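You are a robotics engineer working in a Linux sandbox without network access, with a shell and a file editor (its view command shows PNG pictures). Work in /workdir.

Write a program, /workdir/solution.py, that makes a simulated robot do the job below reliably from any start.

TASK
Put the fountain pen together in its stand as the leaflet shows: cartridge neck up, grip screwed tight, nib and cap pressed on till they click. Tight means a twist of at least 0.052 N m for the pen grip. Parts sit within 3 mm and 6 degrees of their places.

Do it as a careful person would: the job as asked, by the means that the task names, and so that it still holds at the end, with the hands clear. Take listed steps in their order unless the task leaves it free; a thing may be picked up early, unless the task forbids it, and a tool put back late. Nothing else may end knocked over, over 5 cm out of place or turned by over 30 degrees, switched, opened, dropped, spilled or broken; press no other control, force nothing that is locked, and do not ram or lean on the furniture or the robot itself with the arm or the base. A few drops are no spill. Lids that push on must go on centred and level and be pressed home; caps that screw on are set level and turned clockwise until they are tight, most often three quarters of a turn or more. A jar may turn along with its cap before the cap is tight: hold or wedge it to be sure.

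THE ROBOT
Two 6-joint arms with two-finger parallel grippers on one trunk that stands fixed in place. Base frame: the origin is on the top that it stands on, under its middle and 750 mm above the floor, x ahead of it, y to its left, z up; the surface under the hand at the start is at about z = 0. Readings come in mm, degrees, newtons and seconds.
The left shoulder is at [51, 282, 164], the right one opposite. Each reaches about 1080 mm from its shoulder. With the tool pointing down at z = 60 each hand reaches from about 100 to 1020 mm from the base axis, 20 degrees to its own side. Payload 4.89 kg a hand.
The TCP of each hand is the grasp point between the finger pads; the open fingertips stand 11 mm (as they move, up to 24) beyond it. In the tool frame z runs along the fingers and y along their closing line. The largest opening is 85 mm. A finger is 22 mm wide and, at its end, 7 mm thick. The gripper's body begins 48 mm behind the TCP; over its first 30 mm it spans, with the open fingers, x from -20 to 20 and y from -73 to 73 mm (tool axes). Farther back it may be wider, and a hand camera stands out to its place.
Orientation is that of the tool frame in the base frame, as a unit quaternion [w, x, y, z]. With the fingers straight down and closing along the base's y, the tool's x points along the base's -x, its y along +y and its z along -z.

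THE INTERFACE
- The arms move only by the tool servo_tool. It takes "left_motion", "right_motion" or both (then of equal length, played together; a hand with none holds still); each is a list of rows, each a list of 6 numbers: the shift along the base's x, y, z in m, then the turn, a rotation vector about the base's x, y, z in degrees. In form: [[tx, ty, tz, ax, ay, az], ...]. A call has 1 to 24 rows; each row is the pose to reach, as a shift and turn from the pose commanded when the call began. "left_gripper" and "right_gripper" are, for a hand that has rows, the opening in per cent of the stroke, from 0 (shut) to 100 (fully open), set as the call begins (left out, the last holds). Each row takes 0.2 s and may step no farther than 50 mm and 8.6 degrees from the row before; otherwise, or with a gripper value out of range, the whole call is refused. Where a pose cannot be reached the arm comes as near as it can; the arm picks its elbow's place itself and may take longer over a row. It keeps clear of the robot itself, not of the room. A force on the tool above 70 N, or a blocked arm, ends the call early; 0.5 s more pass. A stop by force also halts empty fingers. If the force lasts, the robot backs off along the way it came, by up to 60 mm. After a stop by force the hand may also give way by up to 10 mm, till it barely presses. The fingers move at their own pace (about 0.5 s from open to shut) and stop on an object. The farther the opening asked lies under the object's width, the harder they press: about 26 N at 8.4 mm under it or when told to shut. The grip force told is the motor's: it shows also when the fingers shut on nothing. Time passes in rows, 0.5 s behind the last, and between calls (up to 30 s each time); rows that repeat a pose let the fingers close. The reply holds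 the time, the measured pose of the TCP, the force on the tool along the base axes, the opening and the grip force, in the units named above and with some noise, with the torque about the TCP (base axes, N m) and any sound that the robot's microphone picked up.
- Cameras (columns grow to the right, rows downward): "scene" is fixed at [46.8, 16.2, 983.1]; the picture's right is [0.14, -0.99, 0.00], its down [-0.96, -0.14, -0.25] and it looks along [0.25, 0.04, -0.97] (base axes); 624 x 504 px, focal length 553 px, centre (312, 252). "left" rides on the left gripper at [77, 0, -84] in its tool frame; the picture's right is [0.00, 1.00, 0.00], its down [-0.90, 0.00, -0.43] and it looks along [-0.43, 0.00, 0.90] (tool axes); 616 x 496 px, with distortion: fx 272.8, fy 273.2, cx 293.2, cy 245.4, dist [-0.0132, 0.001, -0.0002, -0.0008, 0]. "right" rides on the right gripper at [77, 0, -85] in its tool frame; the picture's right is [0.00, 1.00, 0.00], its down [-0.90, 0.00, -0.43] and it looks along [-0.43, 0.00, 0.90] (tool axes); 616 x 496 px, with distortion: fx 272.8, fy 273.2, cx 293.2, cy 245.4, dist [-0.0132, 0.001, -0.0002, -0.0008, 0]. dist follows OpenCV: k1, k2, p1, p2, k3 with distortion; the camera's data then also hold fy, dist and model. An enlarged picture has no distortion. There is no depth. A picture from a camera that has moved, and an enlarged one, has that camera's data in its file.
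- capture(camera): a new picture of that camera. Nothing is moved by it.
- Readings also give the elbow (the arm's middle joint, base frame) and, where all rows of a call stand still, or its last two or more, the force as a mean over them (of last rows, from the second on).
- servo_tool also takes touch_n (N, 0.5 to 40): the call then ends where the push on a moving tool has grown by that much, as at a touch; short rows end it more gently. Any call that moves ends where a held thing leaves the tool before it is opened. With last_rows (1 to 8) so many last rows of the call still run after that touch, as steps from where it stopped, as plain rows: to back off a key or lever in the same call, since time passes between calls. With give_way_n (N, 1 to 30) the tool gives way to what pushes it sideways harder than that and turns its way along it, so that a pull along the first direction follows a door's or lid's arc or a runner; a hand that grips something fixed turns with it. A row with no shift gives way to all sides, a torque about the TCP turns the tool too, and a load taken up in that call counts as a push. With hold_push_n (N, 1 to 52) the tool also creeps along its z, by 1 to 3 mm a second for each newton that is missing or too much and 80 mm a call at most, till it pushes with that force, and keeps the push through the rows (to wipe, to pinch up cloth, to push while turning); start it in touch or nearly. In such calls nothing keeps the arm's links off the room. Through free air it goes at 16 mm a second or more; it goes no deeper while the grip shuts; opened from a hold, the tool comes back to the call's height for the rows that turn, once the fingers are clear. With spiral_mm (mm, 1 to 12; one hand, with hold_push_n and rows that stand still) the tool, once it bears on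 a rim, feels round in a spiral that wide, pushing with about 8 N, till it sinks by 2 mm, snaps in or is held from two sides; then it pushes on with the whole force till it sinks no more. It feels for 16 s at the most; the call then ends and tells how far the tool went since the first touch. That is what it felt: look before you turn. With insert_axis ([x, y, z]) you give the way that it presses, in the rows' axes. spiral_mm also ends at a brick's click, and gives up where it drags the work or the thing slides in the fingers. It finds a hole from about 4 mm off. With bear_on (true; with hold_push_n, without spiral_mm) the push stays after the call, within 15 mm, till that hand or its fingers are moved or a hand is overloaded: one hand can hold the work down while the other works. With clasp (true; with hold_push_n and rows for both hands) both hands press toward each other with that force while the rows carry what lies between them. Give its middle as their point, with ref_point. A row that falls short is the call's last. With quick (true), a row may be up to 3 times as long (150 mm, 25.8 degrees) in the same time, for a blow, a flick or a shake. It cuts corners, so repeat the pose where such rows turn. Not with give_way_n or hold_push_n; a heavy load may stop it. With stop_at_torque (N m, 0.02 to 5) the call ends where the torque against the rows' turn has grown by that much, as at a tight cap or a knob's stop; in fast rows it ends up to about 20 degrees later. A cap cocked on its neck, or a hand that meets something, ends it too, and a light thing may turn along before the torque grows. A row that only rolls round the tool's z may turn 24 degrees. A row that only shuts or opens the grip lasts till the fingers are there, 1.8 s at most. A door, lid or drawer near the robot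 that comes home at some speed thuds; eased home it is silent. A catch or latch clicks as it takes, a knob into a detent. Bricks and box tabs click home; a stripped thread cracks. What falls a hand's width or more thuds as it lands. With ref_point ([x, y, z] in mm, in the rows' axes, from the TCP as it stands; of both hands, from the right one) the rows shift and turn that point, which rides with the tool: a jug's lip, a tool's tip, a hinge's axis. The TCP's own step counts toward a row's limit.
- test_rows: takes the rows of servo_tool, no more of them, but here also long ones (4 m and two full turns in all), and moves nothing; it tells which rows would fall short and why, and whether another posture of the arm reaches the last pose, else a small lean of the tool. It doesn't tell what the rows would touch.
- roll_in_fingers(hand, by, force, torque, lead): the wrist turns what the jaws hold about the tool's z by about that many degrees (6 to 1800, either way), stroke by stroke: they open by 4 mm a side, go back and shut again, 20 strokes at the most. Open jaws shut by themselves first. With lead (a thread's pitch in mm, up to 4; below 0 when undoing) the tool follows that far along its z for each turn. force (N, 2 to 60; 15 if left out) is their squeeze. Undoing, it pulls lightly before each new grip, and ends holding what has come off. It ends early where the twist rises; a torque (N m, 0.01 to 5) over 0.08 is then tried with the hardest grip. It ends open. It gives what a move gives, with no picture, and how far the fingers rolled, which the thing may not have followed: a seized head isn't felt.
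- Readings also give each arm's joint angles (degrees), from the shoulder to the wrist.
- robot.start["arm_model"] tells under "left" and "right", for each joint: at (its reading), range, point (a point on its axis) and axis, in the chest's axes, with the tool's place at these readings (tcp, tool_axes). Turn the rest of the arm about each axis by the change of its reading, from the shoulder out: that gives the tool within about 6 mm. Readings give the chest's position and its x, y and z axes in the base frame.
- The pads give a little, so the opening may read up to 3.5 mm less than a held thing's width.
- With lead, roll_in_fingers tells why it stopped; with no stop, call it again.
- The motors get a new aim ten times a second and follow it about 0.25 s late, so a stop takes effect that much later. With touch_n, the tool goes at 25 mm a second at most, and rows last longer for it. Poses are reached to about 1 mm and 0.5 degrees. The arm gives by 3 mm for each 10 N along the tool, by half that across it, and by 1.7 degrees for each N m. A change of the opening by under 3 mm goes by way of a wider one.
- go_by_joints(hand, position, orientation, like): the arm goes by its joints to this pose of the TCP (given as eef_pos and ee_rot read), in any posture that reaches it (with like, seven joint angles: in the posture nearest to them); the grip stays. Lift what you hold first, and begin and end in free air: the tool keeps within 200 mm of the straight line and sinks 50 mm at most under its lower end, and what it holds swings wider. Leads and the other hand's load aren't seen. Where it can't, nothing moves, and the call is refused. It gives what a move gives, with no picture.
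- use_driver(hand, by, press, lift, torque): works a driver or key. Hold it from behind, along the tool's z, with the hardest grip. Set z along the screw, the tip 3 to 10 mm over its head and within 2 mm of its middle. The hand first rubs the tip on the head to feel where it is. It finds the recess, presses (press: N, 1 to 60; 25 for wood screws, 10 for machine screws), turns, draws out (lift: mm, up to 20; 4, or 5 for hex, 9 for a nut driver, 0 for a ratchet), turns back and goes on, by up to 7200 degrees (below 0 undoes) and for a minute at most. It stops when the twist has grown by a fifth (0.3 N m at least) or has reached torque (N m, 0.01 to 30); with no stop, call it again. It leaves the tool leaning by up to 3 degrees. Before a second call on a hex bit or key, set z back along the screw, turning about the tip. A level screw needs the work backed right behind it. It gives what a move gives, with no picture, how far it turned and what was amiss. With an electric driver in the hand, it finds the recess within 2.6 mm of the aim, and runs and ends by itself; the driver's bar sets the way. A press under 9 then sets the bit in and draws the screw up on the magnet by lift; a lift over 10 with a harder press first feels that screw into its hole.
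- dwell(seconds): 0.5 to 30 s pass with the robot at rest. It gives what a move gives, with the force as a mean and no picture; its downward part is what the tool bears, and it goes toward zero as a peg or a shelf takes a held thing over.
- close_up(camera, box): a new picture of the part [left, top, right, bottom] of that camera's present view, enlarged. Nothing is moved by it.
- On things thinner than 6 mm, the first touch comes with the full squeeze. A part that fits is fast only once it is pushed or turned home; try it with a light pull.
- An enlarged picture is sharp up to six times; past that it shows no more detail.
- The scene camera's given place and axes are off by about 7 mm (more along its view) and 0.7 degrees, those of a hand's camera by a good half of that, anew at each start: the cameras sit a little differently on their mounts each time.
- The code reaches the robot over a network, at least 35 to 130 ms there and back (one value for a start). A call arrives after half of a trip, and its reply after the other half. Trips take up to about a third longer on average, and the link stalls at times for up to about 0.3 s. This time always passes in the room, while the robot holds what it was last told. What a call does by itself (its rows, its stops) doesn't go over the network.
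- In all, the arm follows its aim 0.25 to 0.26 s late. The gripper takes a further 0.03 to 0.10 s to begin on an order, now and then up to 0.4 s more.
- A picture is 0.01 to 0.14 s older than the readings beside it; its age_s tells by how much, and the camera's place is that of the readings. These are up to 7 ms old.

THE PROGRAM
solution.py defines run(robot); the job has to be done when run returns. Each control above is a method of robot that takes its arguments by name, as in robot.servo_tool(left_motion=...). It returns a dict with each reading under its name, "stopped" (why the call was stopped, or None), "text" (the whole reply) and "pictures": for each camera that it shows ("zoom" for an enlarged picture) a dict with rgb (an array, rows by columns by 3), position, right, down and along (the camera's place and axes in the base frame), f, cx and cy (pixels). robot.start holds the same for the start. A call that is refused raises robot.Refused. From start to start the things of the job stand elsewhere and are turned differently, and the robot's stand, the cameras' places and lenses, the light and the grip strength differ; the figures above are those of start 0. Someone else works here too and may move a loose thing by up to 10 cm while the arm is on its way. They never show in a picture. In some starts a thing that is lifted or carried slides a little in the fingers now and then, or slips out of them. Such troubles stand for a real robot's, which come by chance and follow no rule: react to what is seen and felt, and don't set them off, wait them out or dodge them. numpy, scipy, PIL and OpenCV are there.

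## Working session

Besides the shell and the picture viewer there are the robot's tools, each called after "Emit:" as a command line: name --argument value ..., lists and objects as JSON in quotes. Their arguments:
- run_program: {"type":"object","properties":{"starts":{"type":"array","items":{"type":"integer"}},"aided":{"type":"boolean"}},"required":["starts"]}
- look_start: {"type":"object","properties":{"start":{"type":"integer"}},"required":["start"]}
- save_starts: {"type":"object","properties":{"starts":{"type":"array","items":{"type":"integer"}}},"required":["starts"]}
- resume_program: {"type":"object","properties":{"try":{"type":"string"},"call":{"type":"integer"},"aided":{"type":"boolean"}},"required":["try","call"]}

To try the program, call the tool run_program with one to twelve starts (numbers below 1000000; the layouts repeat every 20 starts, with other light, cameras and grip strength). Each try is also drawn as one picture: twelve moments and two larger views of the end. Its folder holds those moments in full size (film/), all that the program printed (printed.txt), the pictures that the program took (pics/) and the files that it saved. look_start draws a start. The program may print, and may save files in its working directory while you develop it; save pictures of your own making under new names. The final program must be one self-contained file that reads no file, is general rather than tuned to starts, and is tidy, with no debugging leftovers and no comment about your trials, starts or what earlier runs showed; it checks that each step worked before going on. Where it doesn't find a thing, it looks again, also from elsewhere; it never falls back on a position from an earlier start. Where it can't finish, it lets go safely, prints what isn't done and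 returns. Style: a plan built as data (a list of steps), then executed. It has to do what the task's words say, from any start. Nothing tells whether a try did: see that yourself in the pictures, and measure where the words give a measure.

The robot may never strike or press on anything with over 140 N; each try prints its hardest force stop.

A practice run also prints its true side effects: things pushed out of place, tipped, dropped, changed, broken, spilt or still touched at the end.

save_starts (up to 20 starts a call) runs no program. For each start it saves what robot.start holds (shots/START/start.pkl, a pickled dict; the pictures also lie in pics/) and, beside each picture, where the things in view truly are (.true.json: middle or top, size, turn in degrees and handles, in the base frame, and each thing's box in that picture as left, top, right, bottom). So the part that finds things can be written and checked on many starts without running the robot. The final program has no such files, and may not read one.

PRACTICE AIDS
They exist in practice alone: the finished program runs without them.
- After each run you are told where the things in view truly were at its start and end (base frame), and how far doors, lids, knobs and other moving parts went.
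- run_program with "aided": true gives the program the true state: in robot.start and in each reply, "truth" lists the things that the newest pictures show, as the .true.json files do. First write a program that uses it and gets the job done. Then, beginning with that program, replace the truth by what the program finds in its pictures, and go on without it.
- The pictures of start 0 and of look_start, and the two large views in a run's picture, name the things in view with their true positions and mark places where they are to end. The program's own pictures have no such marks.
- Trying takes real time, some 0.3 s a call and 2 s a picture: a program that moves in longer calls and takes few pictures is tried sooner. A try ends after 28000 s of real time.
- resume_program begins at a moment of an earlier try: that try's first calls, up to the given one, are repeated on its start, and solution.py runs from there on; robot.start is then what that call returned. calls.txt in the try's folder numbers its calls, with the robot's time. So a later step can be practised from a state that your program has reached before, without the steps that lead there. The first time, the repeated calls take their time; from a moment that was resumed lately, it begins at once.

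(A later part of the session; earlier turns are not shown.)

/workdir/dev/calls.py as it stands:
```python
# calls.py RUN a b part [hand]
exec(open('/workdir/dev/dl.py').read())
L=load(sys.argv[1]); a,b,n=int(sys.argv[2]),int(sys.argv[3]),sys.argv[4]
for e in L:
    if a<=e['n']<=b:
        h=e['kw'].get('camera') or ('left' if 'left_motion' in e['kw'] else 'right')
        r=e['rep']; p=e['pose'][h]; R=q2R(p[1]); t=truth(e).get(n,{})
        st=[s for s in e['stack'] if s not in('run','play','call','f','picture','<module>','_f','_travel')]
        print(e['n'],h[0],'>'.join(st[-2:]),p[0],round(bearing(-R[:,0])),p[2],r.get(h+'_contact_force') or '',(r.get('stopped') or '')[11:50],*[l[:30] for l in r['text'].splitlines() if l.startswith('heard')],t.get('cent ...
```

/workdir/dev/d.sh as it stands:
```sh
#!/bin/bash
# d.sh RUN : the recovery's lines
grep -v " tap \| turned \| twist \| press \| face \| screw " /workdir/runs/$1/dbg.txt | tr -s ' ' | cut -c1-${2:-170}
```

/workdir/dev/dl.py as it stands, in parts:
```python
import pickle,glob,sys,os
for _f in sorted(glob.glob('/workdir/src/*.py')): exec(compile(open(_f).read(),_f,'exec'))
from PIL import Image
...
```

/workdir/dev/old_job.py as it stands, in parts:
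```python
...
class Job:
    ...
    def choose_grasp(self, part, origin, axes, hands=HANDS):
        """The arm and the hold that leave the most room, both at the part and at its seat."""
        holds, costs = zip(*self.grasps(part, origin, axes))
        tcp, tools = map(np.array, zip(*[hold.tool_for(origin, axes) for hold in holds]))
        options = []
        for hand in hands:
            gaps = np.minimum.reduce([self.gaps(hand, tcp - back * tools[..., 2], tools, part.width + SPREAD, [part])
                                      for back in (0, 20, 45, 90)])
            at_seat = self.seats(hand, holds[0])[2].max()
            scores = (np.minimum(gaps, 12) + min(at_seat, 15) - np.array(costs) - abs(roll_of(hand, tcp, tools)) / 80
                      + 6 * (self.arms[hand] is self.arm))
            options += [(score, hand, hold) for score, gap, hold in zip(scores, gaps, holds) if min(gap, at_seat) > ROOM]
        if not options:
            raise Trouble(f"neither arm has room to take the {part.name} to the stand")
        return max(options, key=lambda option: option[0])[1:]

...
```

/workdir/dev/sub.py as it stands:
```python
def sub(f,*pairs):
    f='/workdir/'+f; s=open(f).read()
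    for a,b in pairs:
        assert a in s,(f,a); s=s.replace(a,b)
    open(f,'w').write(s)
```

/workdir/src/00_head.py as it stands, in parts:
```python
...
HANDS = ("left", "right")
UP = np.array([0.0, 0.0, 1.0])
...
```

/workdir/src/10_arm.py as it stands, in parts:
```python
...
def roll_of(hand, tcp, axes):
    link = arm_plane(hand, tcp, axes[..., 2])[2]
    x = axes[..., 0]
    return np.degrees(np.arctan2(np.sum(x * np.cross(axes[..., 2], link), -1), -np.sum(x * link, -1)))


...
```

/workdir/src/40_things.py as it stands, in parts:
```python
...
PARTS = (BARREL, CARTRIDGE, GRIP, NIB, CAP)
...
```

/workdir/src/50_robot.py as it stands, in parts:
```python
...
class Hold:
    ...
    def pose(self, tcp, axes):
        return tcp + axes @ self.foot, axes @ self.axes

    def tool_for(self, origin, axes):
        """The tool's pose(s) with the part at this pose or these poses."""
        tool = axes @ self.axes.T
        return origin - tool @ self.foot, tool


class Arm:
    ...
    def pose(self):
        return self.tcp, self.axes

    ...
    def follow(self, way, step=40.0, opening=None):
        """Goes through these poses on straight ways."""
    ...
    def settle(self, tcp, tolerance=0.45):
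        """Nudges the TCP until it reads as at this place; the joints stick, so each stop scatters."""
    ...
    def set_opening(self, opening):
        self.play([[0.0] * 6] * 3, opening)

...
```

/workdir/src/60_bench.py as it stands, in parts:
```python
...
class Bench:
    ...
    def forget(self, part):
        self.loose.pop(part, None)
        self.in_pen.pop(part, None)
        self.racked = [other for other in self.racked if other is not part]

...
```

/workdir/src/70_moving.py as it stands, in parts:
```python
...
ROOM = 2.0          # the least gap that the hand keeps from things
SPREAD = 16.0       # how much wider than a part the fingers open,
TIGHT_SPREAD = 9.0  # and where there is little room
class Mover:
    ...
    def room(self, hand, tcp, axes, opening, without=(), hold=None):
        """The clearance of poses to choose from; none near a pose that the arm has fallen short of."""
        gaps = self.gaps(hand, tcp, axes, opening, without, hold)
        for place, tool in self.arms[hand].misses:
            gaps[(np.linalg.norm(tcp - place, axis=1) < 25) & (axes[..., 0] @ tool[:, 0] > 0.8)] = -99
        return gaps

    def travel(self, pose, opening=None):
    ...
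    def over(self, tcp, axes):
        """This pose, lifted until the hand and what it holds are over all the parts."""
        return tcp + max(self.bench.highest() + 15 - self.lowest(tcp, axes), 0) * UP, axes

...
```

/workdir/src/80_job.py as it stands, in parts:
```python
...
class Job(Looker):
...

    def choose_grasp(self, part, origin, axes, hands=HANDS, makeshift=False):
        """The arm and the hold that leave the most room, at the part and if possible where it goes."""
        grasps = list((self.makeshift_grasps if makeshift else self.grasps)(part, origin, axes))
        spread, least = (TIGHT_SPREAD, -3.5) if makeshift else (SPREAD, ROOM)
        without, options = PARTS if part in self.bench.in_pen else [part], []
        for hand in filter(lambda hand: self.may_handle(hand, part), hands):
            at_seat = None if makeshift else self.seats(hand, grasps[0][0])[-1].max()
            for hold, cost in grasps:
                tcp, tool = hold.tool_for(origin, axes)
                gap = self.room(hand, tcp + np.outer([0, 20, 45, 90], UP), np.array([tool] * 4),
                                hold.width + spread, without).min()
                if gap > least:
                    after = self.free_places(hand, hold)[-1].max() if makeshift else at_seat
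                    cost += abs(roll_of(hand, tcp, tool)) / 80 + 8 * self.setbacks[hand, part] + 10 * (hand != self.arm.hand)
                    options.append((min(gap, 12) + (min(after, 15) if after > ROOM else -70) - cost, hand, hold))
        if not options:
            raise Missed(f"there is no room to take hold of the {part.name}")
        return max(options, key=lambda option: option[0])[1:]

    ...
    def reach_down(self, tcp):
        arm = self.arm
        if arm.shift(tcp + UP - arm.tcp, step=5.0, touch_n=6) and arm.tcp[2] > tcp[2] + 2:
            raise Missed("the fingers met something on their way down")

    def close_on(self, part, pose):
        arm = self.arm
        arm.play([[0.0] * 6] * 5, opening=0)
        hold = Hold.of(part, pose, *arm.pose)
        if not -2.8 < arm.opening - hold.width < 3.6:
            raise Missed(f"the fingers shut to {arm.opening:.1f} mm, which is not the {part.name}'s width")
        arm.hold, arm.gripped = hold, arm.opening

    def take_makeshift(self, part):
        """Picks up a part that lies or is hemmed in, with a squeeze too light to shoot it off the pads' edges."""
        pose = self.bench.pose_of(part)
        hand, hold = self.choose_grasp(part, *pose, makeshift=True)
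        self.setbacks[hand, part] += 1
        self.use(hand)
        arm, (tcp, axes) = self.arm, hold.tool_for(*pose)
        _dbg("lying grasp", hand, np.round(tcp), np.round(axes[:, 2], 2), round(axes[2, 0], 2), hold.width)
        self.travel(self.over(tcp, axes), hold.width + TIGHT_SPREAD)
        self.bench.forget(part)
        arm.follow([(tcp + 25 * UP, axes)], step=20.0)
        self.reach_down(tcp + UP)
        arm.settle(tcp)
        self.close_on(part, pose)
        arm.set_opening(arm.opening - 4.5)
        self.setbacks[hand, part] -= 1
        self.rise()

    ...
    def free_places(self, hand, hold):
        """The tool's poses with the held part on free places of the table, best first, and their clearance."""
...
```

```bash
cd /workdir; for s in 3 10 0 18; do echo == $s; dev/d.sh 030_start$s 150 | grep "FORCED\|lying grasp\|TROUBLE\|LAY" ; done
```

```text
== 3
#40 t83 TROUBLE the barrel has slipped out of the fingers
#92 t239 lying grasp left [122. -74. 26.] [ 0.29 0.65 -0.71] 0.71 15.0
#105 t270 TROUBLE the barrel has slipped out of the fingers
#134 t360 lying grasp left [230. 50. 22.] [-0.3 -0.81 -0.5 ] 0.86 15.0
#138 t398 TROUBLE the fingers met something on their way down
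#168 t506 lying grasp left [230. 50. 23.] [-0.3 -0.81 -0.51] 0.86 15.0
#172 t543 TROUBLE the fingers met something on their way down
#207 t698 lying grasp right [230. 50. 22.] [-0.3 -0.81 -0.51] 0.86 15.0
#210 t706 TROUBLE the fingers met something on their way down
#246 t837 lying grasp right [230. 50. 22.] [-0.3 -0.81 -0.51] 0.86 15.0
#309 t965 LAY cartridge [155. -24. 5.]
#310 t967 TROUBLE (laid)
#339 t1028 FORCED 12
#339 t1028 lying grasp right [144. 1. 26.] [-0.25 0.54 -0.81] 0.59 7.2
#349 t1063 TROUBLE the cartridge has slipped out of the fingers
#377 t1131 lying grasp right [192. -13. 25.] [ 0.43 -0.54 -0.72] 0.69 7.2
#434 t1237 LAY grip [154. 25. 7.]
#435 t1239 TROUBLE (laid)
#464 t1297 FORCED 32
#464 t1297 lying grasp right [145. -7. 27.] [-0.5 -0.16 -0.85] 0.53 12.0
#484 t1346 lying grasp right [158. 10. 26.] [-0.12 0.7 -0.71] -0.71 12.0
#629 t1621 LAY nib [157. 23. 6.]
#630 t1623 TROUBLE (laid)
#658 t1693 FORCED 32
#658 t1693 lying grasp right [177. 38. 24.] [-0.03 0.57 -0.82] -0.57 40
#673 t1747 lying grasp right [163. 23. 26.] [-0.66 0.24 -0.71] 0.71 9.1
#701 t1826 TROUBLE the nib has slipped out of the fingers
#728 t1891 lying grasp right [157. 19. 26.] [ 0.37 0.34 -0.86] -0.51 9.1
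#791 t2024 LAY cap [155. -25. 6.]
#792 t2025 TROUBLE (laid)
#827 t2136 FORCED 20
#827 t2136 lying grasp right [118. 16. 28.] [-0.56 -0.11 -0.82] 0.57 17.3
#844 t2178 lying grasp right [183. 54. 26.] [-0.12 0.7 -0.71] 0.71 17.3
== 10
#47 t95 LAY barrel [256. 50. 6.]
#48 t97 TROUBLE (laid)
#75 t160 FORCED 12
#75 t160 lying grasp right [271. 63. 27.] [ 0.43 0.38 -0.82] 0.58 15.0
#80 t192 TROUBLE the fingers shut to 0.3 mm, which is not the barrel's width
#117 t310 lying grasp right [337. 34. 25.] [ 0.25 -0.66 -0.71] 0.7 15.0
#178 t428 LAY cartridge [256. 49. 7.]
#179 t430 TROUBLE (laid)
#207 t492 FORCED 32
#207 t492 lying grasp right [250. 83. 19.] [-0.57 -0.03 -0.82] 0.57 72
#224 t548 lying grasp right [207. 70. 26.] [ 0.54 -0.45 -0.71] 0.71 7.2
#283 t669 LAY grip [255. 49. 6.]
#284 t671 TROUBLE (laid)
#312 t733 FORCED 22
#312 t733 lying grasp right [231. 80. 23.] [-0.02 -0.05 -1. ] -0.0 37
#328 t790 lying grasp right [219. 59. 26.] [ 0.54 -0.45 -0.71] 0.71 12.0
#505 t1098 LAY nib [256. 50. 6.]
#506 t1099 TROUBLE (laid)
#535 t1164 FORCED 22
#535 t1164 lying grasp right [232. 35. 22.] [ 0. 0. -1.] 0.0 40
#550 t1213 lying grasp right [223. 55. 26.] [ 0.54 -0.45 -0.71] 0.71 9.1
#621 t1358 LAY cap [255. 49. 7.]
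#622 t1359 TROUBLE (laid)
#650 t1428 FORCED 22
#650 t1428 lying grasp right [223. 38. 19.] [-0.01 -0. -1. ] 0.0 61
#666 t1480 lying grasp right [214. 63. 26.] [ 0.54 -0.45 -0.71] 0.71 17.3
== 0
#48 t87 LAY barrel [155. -23. 6.]
#49 t89 TROUBLE (laid)
#77 t154 FORCED 14
#77 t154 lying grasp right [213. -2. 25.] [-0.4 -0.57 -0.71] 0.7 15.0
#81 t177 TROUBLE the fingers met something on their way down
#111 t282 lying grasp right [213. -2. 25.] [-0.4 -0.58 -0.71] 0.7 15.0
#114 t307 TROUBLE the fingers met something on their way down
#161 t475 lying grasp left [209. -8. 27.] [-0.28 -0.4 -0.87] -0.49 15.0
#230 t584 LAY cartridge [154. -26. 9.]
#231 t586 TROUBLE (laid)
#259 t647 FORCED 12
#259 t647 lying grasp left [138. -33. 26.] [-0.53 -0.25 -0.81] 0.58 7.2
#269 t685 TROUBLE the cartridge has slipped out of the fingers
#297 t748 lying grasp left [173. -78. 26.] [ 0.33 -0.35 -0.87] 0.48 7.2
#355 t865 LAY grip [156. 23. 6.]
#356 t867 TROUBLE (laid)
#385 t932 FORCED 16
#385 t932 lying grasp left [134. 31. 23.] [ 0.02 -0.02 -1. ] -0.01 37
#392 t957 TROUBLE the fingers shut to 0.0 mm, which is not the grip's width
#421 t1034 lying grasp left [228. 72. 28.] [-0.47 -0.17 -0.86] 0.5 12.0
#437 t1095 lying grasp left [156. -11. 26.] [-0.12 -0.7 -0.71] -0.71 12.0
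#446 t1127 TROUBLE the grip has slipped out of the fingers
#479 t1222 lying grasp right [156. 37. 25.] [-0.01 -0.73 -0.68] 0.73 12.0
#621 t1470 LAY nib [156. 25. 6.]
#622 t1472 TROUBLE (laid)
#651 t1540 FORCED 34
#651 t1540 lying grasp right [140. 49. 25.] [ 0.39 -0.58 -0.71] 0.7 9.1
#716 t1665 LAY cap [155. -25. 6.]
#717 t1667 TROUBLE (laid)
#745 t1745 FORCED 20
#745 t1745 lying grasp right [164. -51. 18.] [-0. 0. -1.] 0.0 61
#760 t1800 lying grasp right [175. -6. 26.] [-0.66 0.24 -0.71] 0.71 17.3
== 18
#41 t90 LAY barrel [280. 50. 6.]
#42 t92 TROUBLE (laid)
#71 t164 FORCED 16
#71 t164 lying grasp right [296. 57. 17.] [ 0. 0. -1.] 0.0 66
#88 t223 lying grasp right [314. -63. 26.] [-0.35 0.61 -0.71] 0.71 15.0
#145 t343 LAY cartridge [280. 50. 7.]
#146 t344 TROUBLE (laid)
#177 t433 FORCED 14
#177 t433 lying grasp right [268. 34. 26.] [-0.34 -0.48 -0.81] 0.59 7.2
#193 t480 lying grasp right [297. -1. 26.] [-0.35 0.61 -0.71] 0.71 7.2
#253 t605 LAY grip [280. -26. 6.]
#254 t607 TROUBLE (laid)
#282 t668 FORCED 20
#282 t668 lying grasp right [252. -17. 23.] [ 0.02 -0.05 -1. ] 0.01 37
#299 t715 lying grasp right [291. -35. 26.] [-0.54 0.45 -0.71] 0.71 12.0
#487 t1027 LAY nib [279. -27. 7.]
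#488 t1029 TROUBLE (laid)
#516 t1094 FORCED 34
#516 t1094 lying grasp right [264. -22. 27.] [-0.47 0.3 -0.83] 0.56 9.1
#532 t1143 lying grasp right [278. -8. 26.] [ 0.12 0.7 -0.71] -0.71 9.1
#595 t1262 LAY cap [278. 24. 6.]
#596 t1263 TROUBLE (laid)
#625 t1339 FORCED 32
#625 t1339 lying grasp right [305. 26. 25.] [ 0. 0. -1.] -0.0 17.3
#640 t1379 lying grasp right [284. -4. 26.] [-0.12 -0.7 -0.71] 0.71 17.3
```

```bash
cd /workdir; python3 dev/calls.py 030_start3 135 139 barrel | cut -c1-200; python3 dev/calls.py 030_start3 246 254 barrel | cut -c1-200; echo; python3 dev/calls.py 030_start0 78 82 barrel | cut -c1-200; echo; python3 dev/calls.py 030_start3 340 350 cartridge | cut -c1-200; echo; python3 dev/calls.py 030_start10 76 81 barrel | cut -c1-200; echo;  python3 dev/calls.py 030_start0 260 270 cartridge | cut -c1-200; dev/d.sh 030_start3 200 | grep -A3 "#13[0-4] "
```

```text
135 l travel>follow [232.9, 56.5, 122.6] 22 23.9 [0.0, 0.0, -0.3]  [223.0, 31.0, 8.0] 90 -20.0
136 l travel>follow [230.2, 50.4, 116.3] 70 23.9 [0.4, 0.6, -0.4]  [223.0, 31.0, 8.0] 90 -20.0
137 l take_makeshift>follow [228.3, 50.4, 48.0] 70 23.9 [1.0, 0.5, -1.4]  [223.0, 31.0, 8.0] 90 -20.0
138 l reach_down>shift [230.0, 50.3, 29.1] 70 23.9 [0.2, 1.3, 0.8] row 5 (left hand): the force on the too [223.0, 31.0, 8.0] 90 -20.0
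139 l rise>follow [230.0, 49.8, 59.4] 70 23.9 [-0.6, -0.2, 0.1]  [223.0, 31.0, 8.0] 90 -20.0
246 r look_at_ends>look [203.8, -18.7, 145.0] 75 29.9   [223.0, 31.0, 8.0] 90 -20.0
247 r travel>follow [229.2, 51.8, 115.5] 70 24.0 [-0.8, 0.0, 0.1]  [223.0, 31.0, 8.0] 90 -20.0
248 r take_makeshift>follow [230.2, 47.6, 46.6] 69 24.0 [-0.4, -0.5, -0.6]  [223.0, 31.0, 8.0] 90 -20.0
249 r reach_down>shift [231.1, 51.8, 25.3] 69 23.8 [0.2, 1.5, 1.1]  [223.0, 31.0, 8.0] 90 -20.0
250 r settle>shift [230.2, 51.2, 24.9] 69 23.9 [1.5, 2.7, 2.2]  [223.0, 31.0, 8.0] 90 -20.0
251 r settle>shift [230.0, 51.2, 24.1] 69 23.9 [0.3, 3.2, 3.9]  [223.0, 31.0, 8.0] 90 -20.0
252 r settle>shift [229.4, 49.9, 23.0] 69 23.9 [0.9, 3.2, 4.1]  [223.0, 31.0, 8.0] 90 -20.0
253 r settle>shift [229.5, 50.7, 21.5] 69 23.9 [0.2, 2.3, 2.9]  [223.0, 31.0, 8.0] 90 -20.0
254 r settle>shift [230.1, 49.6, 21.7] 69 23.9 [-0.7, 1.2, 0.1]  [223.0, 31.0, 8.0] 90 -20.0

78 r travel>follow [217.4, 1.9, 122.8] 21 24.1 [-0.3, 0.2, 0.1]  [205.0, -15.0, 8.0] 90 146.0
79 r travel>follow [212.7, -1.9, 120.0] 55 24.1 [0.1, -0.7, 0.4]  [205.0, -15.0, 8.0] 90 146.0
80 r take_makeshift>follow [212.8, -2.6, 50.8] 55 24.1 [0.5, 0.0, -0.1]  [205.0, -15.0, 8.0] 90 146.0
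81 r reach_down>shift [212.9, -2.8, 31.5] 55 24.1 [0.3, -0.2, 0.0] row 5 (right hand): the force on the to [205.0, -15.0, 8.0] 90 146.0
82 r rise>follow [213.4, -2.6, 61.1] 55 24.1 [0.1, -0.1, 0.3]  [205.0, -15.0, 8.0] 90 146.0

340 r travel>follow [148.0, -7.1, 124.4] -32 16.9 [0.5, -1.0, 0.0]  [141.0, 9.0, 4.0] 90 25.0
341 r travel>follow [144.1, 1.3, 120.4] -65 16.9 [0.1, 0.7, 0.0]  [141.0, 9.0, 4.0] 90 25.0
342 r take_makeshift>follow [144.8, 1.3, 50.2] -65 16.9 [-0.1, 0.6, -0.1]  [141.0, 9.0, 4.0] 90 25.0
343 r reach_down>shift [144.1, 1.6, 28.0] -65 16.9 [0.3, 0.0, -0.7]  [141.0, 9.0, 4.0] 90 25.0
344 r settle>shift [144.8, 1.2, 26.3] -65 16.9 [-0.1, 0.0, -0.3]  [141.0, 9.0, 4.0] 90 25.0
345 r take_makeshift>close_on [144.7, 1.2, 26.2] -65 7.2 [0.3, -0.6, -0.3]  [141.0, 9.0, 4.0] 90 27.0
346 r take_makeshift>set_opening [144.7, 1.2, 26.2] -65 7.2 [0.7, -0.4, 0.1]  [141.0, 9.0, 4.0] 90 27.0
347 r rise>follow [143.8, 0.7, 56.5] -65 7.2 [0.0, -0.3, 1.0]  [140.0, 8.0, 34.0] 90 27.0
348 r rise>follow [143.3, 1.1, 124.4] -65 7.2 [-0.2, 0.2, 0.1]  [140.0, 9.0, 101.0] 90 25.0
349 r travel>follow [156.7, 26.0, 123.0] -21 2.5 [-0.6, -0.4, 0.0] row 8 (right hand): the held thing left [211.0, -37.0, 4.0] 90 -142.0
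350 r let_go>set_opening [156.6, 25.9, 122.9] -21 18.7 [-0.7, 0.1, 0.2]  [211.0, -37.0, 4.0] 90 -142.0

76 r travel>follow [270.5, 62.6, 120.2] -138 24.4 [0.3, -0.2, 0.1]  [277.0, 68.0, 8.0] 90 -48.0
77 r take_makeshift>follow [271.2, 63.1, 51.6] -139 24.4 [-0.5, 0.0, -0.6]  [342.0, 21.0, 8.0] 90 20.0
78 r reach_down>shift [271.2, 63.0, 29.0] -138 24.4 [0.4, -0.1, 0.5]  [343.0, 20.0, 8.0] 90 21.0
79 r settle>shift [270.9, 62.9, 26.9] -138 24.4 [0.2, -0.2, -0.2]  [343.0, 20.0, 8.0] 90 21.0
80 r take_makeshift>close_on [270.9, 62.9, 26.9] -138 0.3 [-0.1, 0.3, -0.3]  [343.0, 20.0, 8.0] 90 21.0
81 r let_go>set_opening [271.0, 62.9, 27.0] -138 15.8 [-0.4, -0.2, 0.0]  [343.0, 20.0, 8.0] 90 21.0

260 l travel>follow [140.4, -31.0, 123.2] 7 16.9 [-0.3, -0.4, -0.4]  [130.0, -37.0, 4.0] 90 -65.0
261 l travel>follow [137.9, -33.2, 120.2] 25 16.9 [-1.1, -0.2, -0.1]  [130.0, -37.0, 4.0] 90 -65.0
262 l take_makeshift>follow [138.3, -32.5, 51.3] 25 16.9 [-0.1, -0.5, -0.8]  [130.0, -37.0, 4.0] 90 -65.0
263 l reach_down>shift [137.5, -34.6, 26.5] 25 16.9 [1.1, 1.1, -0.4]  [130.0, -37.0, 4.0] 90 -65.0
264 l settle>shift [137.2, -33.0, 26.1] 25 16.4 [-0.2, -0.6, 2.0]  [130.0, -37.0, 4.0] 90 -65.0
265 l take_makeshift>close_on [136.4, -33.3, 26.2] 25 7.2 [-0.3, 0.2, -0.6]  [129.0, -37.0, 4.0] 90 -65.0
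266 l take_makeshift>set_opening [136.4, -33.3, 26.2] 25 7.2 [0.3, -0.2, 0.1]  [129.0, -37.0, 4.0] 90 -65.0
267 l rise>follow [136.4, -33.1, 55.8] 25 7.2 [-0.4, -0.1, 0.3]  [129.0, -37.0, 33.0] 90 -65.0
268 l rise>follow [136.4, -32.7, 122.8] 25 7.2 [0.0, -1.1, 0.6]  [129.0, -36.0, 100.0] 90 -66.0
269 l travel>follow [150.6, -52.0, 124.0] -72 1.8 [0.3, -0.1, 0.3] row 17 (left hand): the held thing left heard: thud [189.0, -95.0, 4.0] 90 -137.0
270 l let_go>set_opening [150.6, -51.9, 123.9] -72 17.9 [-0.2, 0.0, -0.2]  [189.0, -95.0, 4.0] 90 -137.0
#134 t360 ends 3 [(np.float64(0.71), [235.0, 62.0, 7.0], [-0.35, -0.93, -0.0]), (np.float64(0.86), [211.0, -0.0, 7.0], [0.34, 0.94, 0.0]), (np.float64(0.29), [229.0, 62.0, 28.0], [-0.26, -0.91, -0.32]
#134 t360 bore [np.float64(0.02), np.float64(0.82)]
#134 t360 lying grasp left [230. 50. 22.] [-0.3 -0.81 -0.5 ] 0.86 15.0
#138 t398 TROUBLE the fingers met something on their way down
#149 t419 see barrel [-3.8 1.8 0. -1. 0. 3.4] 0.1
#152 t423 height barrel [-0. 1.5 3.9 0. -0. -3.5] 0.15
```

```bash
cd /workdir; python3 dev/calls.py 030_start0 386 393 grip | cut -c1-200; echo; python3 dev/calls.py 030_start0 432 447 grip | cut -c1-200; echo; python3 dev/calls.py 030_start3 694 702 nib | cut -c1-200; echo; python3 dev/calls.py 030_start3 93 106 barrel | cut -c1-200
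```

```text
386 l travel>follow [133.9, 30.9, 119.2] -128 46.4 [-0.2, 0.3, -1.0]  [137.0, 33.0, 7.0] 92 34.0
387 l take_makeshift>follow [134.9, 30.7, 48.6] -129 46.4 [0.2, -0.2, 0.5]  [224.0, 71.0, 7.0] 95 -160.0
388 l reach_down>shift [133.1, 31.0, 24.1] -129 46.4 [0.4, -0.1, -0.4]  [224.0, 71.0, 7.0] 95 -160.0
389 l settle>shift [133.3, 30.9, 24.1] -129 46.4 [0.1, 0.5, 0.3]  [224.0, 71.0, 7.0] 95 -160.0
390 l settle>shift [133.2, 29.8, 23.1] -129 46.4 [-0.7, -0.4, 0.0]  [224.0, 71.0, 7.0] 95 -160.0
391 l settle>shift [133.8, 30.7, 22.6] -129 46.4 [0.6, -0.3, 0.4]  [224.0, 71.0, 7.0] 95 -160.0
392 l take_makeshift>close_on [133.5, 30.4, 23.9] -129 0.0 [-1.8, -1.7, 5.5]  [224.0, 71.0, 7.0] 95 -160.0
393 l let_go>set_opening [133.7, 30.4, 24.8] -129 15.6 [1.2, -1.0, 2.8]  [224.0, 71.0, 7.0] 95 -160.0

432 l set_down>follow [151.2, -32.0, 48.4] -101 12.1 [-0.5, 0.6, 0.6]  [152.0, -26.0, 27.0] 90 174.0
433 l set_down>shift [151.9, -31.3, 28.7] -101 12.1 [0.5, 0.0, 1.1] row 21 (left hand): the force on the to [153.0, -25.0, 8.0] 90 174.0
434 l set_down>shift [152.1, -31.3, 29.7] -101 12.1 [0.6, -0.7, -0.2]  [153.0, -25.0, 9.0] 90 174.0
435 l let_go>set_opening [152.1, -31.4, 29.6] -101 28.4 [0.1, -0.2, 0.8]  [154.0, -26.0, 7.0] 95 80.0
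436 l rise>follow [151.8, -31.3, 59.1] -101 28.4 [1.1, -0.3, 0.2]  [154.0, -26.0, 7.0] 95 80.0
437 l rise>follow [151.6, -32.0, 121.7] -101 28.4 [-0.3, -0.4, 1.0]  [154.0, -26.0, 7.0] 95 80.0
438 l travel>follow [156.7, -10.6, 119.3] -100 21.6 [0.0, 0.1, -0.4]  [154.0, -26.0, 7.0] 95 80.0
439 l take_makeshift>follow [155.8, -10.1, 51.7] -100 21.6 [0.8, 0.0, -0.4]  [154.0, -26.0, 7.0] 95 80.0
440 l reach_down>shift [155.1, -11.5, 25.8] -100 21.6 [0.5, -0.2, 1.0]  [154.0, -26.0, 7.0] 95 80.0
441 l settle>shift [156.0, -11.2, 25.8] -100 21.6 [0.4, -0.4, 0.1]  [154.0, -26.0, 7.0] 95 80.0
442 l take_makeshift>close_on [156.8, -10.5, 26.1] -100 12.1 [-0.5, 0.6, -0.1]  [154.0, -26.0, 7.0] 95 80.0
443 l take_makeshift>set_opening [156.8, -10.5, 26.0] -100 12.1 [-0.8, -0.6, 0.1]  [154.0, -26.0, 7.0] 95 80.0
444 l rise>follow [156.5, -10.5, 56.0] -100 12.1 [-0.1, 0.8, -0.2]  [154.0, -26.0, 37.0] 94 80.0
445 l rise>follow [158.5, -9.6, 124.1] -100 12.1 [0.2, 1.1, 0.0]  [156.0, -25.0, 105.0] 94 80.0
446 l travel>follow [158.2, -14.4, 126.8] -88 6.5 [0.3, -0.5, 0.0] row 9 (left hand): the held thing left  [156.0, 23.0, 7.0] 92 4.0
447 l let_go>set_opening [158.2, -14.8, 126.8] -88 22.2 [0.0, -0.5, 0.6]  [156.0, 23.0, 7.0] 92 4.0

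694 r reach_down>shift [155.3, 24.5, 38.6] 79 25.5 [-0.4, -0.2, 0.1]  [156.0, 24.0, 20.0] 0 7.0
695 r see>look [155.3, 24.5, 38.6] 79 25.5   [156.0, 24.0, 20.0] 0 7.0
696 r settle>shift [156.0, 23.8, 37.9] 79 25.5 [-0.9, 0.7, 0.1]  [156.0, 24.0, 20.0] 0 7.0
697 r take>close_on [155.8, 23.9, 38.1] 79 9.3 [0.7, 1.2, 0.5]  [156.0, 24.0, 20.0] 1 7.0
698 r see_hold>look [155.8, 23.9, 38.1] 79 9.3   [156.0, 24.0, 20.0] 1 7.0
699 r rise>follow [156.1, 23.8, 68.0] 79 9.3 [-0.5, -0.8, -0.1]  [156.0, 24.0, 50.0] 1 7.0
700 r rise>follow [155.4, 23.8, 152.4] 79 9.3 [0.1, 0.1, -0.5]  [155.0, 24.0, 134.0] 1 7.0
701 r travel>follow [258.5, 108.9, 163.9] 77 0.2 [0.5, -0.8, 1.2] row 8 (right hand): the held thing left heard: thud [159.0, 20.0, 4.0] 91 -49.0
702 r let_go>set_opening [257.6, 108.1, 164.1] 77 16.1 [0.0, 0.2, 0.9]  [159.0, 20.0, 4.0] 91 -49.0

93 l travel>follow [202.9, 51.9, 173.3] -7 24.2 [0.4, -0.7, -0.4]  [128.0, -61.0, 8.0] 90 -24.0
94 l travel>follow [121.7, -73.6, 119.0] -114 24.2 [0.0, 0.3, -0.2]  [128.0, -61.0, 8.0] 90 -24.0
95 l take_makeshift>follow [122.1, -73.6, 49.1] -114 24.2 [-0.3, 1.4, 0.2]  [128.0, -61.0, 8.0] 90 -24.0
96 l reach_down>shift [121.2, -74.3, 29.5] -114 24.2 [-0.4, 0.7, -0.7]  [128.0, -61.0, 8.0] 90 -24.0
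97 l settle>shift [121.1, -74.3, 26.3] -114 24.2 [-0.9, 0.0, -0.1]  [128.0, -61.0, 8.0] 90 -24.0
98 l settle>shift [122.0, -74.5, 25.1] -114 24.2 [-0.7, -0.9, -0.1]  [128.0, -61.0, 8.0] 90 -24.0
99 l settle>shift [121.6, -73.8, 26.0] -114 24.2 [0.2, -0.6, -1.1]  [128.0, -61.0, 8.0] 90 -24.0
100 l take_makeshift>close_on [121.9, -73.9, 25.8] -114 17.3 [0.3, 0.1, -0.2]  [128.0, -61.0, 8.0] 90 -24.0
101 l take_makeshift>set_opening [121.9, -74.0, 25.7] -114 17.3 [-0.2, 0.0, 0.8]  [128.0, -61.0, 8.0] 90 -24.0
102 l rise>follow [121.6, -73.2, 55.9] -114 17.3 [0.6, 0.1, 0.4]  [128.0, -60.0, 38.0] 93 -22.0
103 l rise>follow [122.9, -73.3, 122.7] -114 17.3 [0.9, -0.2, -0.9]  [129.0, -60.0, 104.0] 93 -22.0
104 l travel>follow [163.5, 14.9, 143.5] -119 17.3 [-0.8, -0.7, 0.6]  [154.0, -1.0, 129.0] 3 -61.0
105 l set_down>follow [163.6, 15.6, 68.4] -119 12.2 [0.5, -0.4, 0.6] row 8 (left hand): the held thing left  [223.0, 31.0, 8.0] 90 -20.0
106 l let_go>set_opening [163.5, 15.6, 68.4] -119 28.5 [0.0, -0.6, -0.6]  [223.0, 31.0, 8.0] 90 -20.0
```

```bash
cd /workdir; cp -r src dev/src_w6; python3 - <<'EOF'
import re,glob
exec(open('/workdir/dev/sub.py').read())
sub('src/80_job.py',
('''        self.travel(self.over(tcp, axes), hold.width + TIGHT_SPREAD)
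        self.bench.forget(part)
        arm.follow([(tcp + 25 * UP, axes)], step=20.0)
        self.reach_down(tcp + UP)
        arm.settle(tcp)
        self.close_on(part, pose)
        arm.set_opening(arm.opening - 4.5)
''','''        spread = SPREAD if self.room_to_take(hand, hold, pose, SPREAD) > ROOM else TIGHT_SPREAD
        self.travel(self.over(tcp, axes), hold.width + spread)
        self.bench.forget(part)
        arm.follow([(tcp + 25 * UP, axes)], step=20.0)
        arm.settle(tcp + 22 * UP, tolerance=0.8)
        self.reach_down(tcp + UP)
        arm.settle(tcp)
        self.close_on(part, pose)
        arm.set_opening(min(arm.opening, hold.width) - 4.5)
'''),
('''    def choose_grasp(self, part, origin, axes, hands=HANDS, makeshift=False):
''','''    def room_to_take(self, hand, hold, pose, spread):
        """The least clearance of the open hand on its way down to a part at this pose."""
        tcp, axes = hold.tool_for(*pose)
        without = PARTS if hold.part in self.bench.in_pen else [hold.part]
        return self.room(hand, tcp + np.outer([0, 20, 45, 90], UP), np.array([axes] * 4),
                         hold.width + spread, without).min()

    def choose_grasp(self, part, origin, axes, hands=HANDS, makeshift=False):
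'''),
('''        without, options = PARTS if part in self.bench.in_pen else [part], []
''','''        options = []
'''),
('''                tcp, tool = hold.tool_for(origin, axes)
                gap = self.room(hand, tcp + np.outer([0, 20, 45, 90], UP), np.array([tool] * 4),
                                hold.width + spread, without).min()
                if gap > least:
                    after = self.free_places(hand, hold)[-1].max() if makeshift else at_seat
                    cost += abs(roll_of(hand, tcp, tool)) / 80 + 8 * self.setbacks[hand, part] + 10 * (hand != self.arm.hand)
''','''                if (gap := self.room_to_take(hand, hold, (origin, axes), spread)) > least:
                    after = self.free_places(hand, hold)[-1].max() if makeshift else at_seat
                    cost += abs(roll_of(hand, *hold.tool_for(origin, axes))) / 80
                    cost += 8 * self.setbacks[hand, part] + 10 * (hand != self.arm.hand)
'''))
for f in glob.glob('src/*.py'):
    s=open(f).read(); t=''.join(l for l in s.splitlines(True) if not re.match(r'\s*(_dbg\(|_DEV\[|_NOTE\[)',l))
    if t!=s: open(f,'w').write(t)
EOF
grep -n "_dbg\|_DEV\|_NOTE" src/*.py; awk 'length>120{print FILENAME":"FNR": "$0}' src/*.py; python3 -m pyflakes --version; python3 -m pycodestyle --version; python3 - <<'EOF'
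import re,glob,ast
s=''.join(open(f).read() for f in sorted(glob.glob('/workdir/src/*.py')))
t=ast.parse(s); names=set()
for n in ast.walk(t):
    if isinstance(n,(ast.FunctionDef,ast.ClassDef)): names.add(n.name)
    if isinstance(n,ast.Name) and isinstance(n.ctx,ast.Store): names.add(n.id)
    if isinstance(n,ast.Attribute) and isinstance(n.ctx,ast.Store): names.add(n.attr)
print([n for n in names if len(re.findall(r'\b'+n+r'\b',s))<2])
EOF
```

```text
src/10_arm.py:102:     finger = (back > 0) & (x < np.where(back < 30, 12, 20)) & (y > opening / 2 - 0.5) & (y < opening / 2 + 9 + 0.8 * back)
src/45_survey.py:109:         outside = np.maximum(abs(offsets @ heading(yaw)) - RACK_LENGTH / 2, abs(offsets @ heading(yaw + 90)) - RACK_WIDTH / 2)
src/45_survey.py:110:         found.append((*best_cell(contrast(overviews, ORANGE, RACK_TOP, outside < 0, (outside > 3) & (outside < 16))), yaw))
src/45_survey.py:121:         ends = np.array([[[x, y, z] + BARREL.slot * heading(way) for z in range(35, 70, 5)] for way in (yaw, yaw + 180)])
src/50_robot.py:62:         self.f, self.centre, self.size = lens["f"], np.array([lens["cx"], lens["cy"]]), np.array(lens["rgb"].shape[1::-1])
src/50_robot.py:95:         return [[*map(float, (place - tcp) / 1000), *map(float, turn_between(now, r))] for place, r in zip(places, axes)]
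src/60_bench.py:94:         board = leaflet_points(self.leaflet, np.array([-1, 1, 1, -1]) * (LEAFLET_WIDTH / 2 + 10), np.array([-8, -8, 305, 305]))
src/75_looking.py:47:                     self.travel((np.array([x, y, z + 40.0 * bool(self.arm.hold)]), turn([0, lean, 0]) @ pointing_down(0)))
src/75_looking.py:79:                     closer.append(self.overview(bench.lost_near, 130).without([bench.leaflet_hull(), *bench.part_hulls()]))
src/75_looking.py:117:             around(0, shape.length / 2, 2), around(0, 9, 1.3), around(0, 180, 4)), covers, 1.2 * view.pixels_per_mm(spot))
src/75_looking.py:120:             around(0, shape.length / 2, 0.7), around(0, 2, 0.5), np.r_[around(yaw, 3, 1), around(yaw + 180, 3, 1)]), covers))
src/75_looking.py:206:             rough = search([view], STAND, standing(0), (around(x, 5, 0.5), around(y, 5, 0.5), around(yaw, 30, 2)), self.covers())
src/80_job.py:316:             stopped = arm.roll(min((end - before) * sense - 20, 165, 24 * step), step, hold_push_n=4, stop_at_torque=0.07)
['at_height']
python3.13: No module named pyflakes
python3.13: No module named pycodestyle
```

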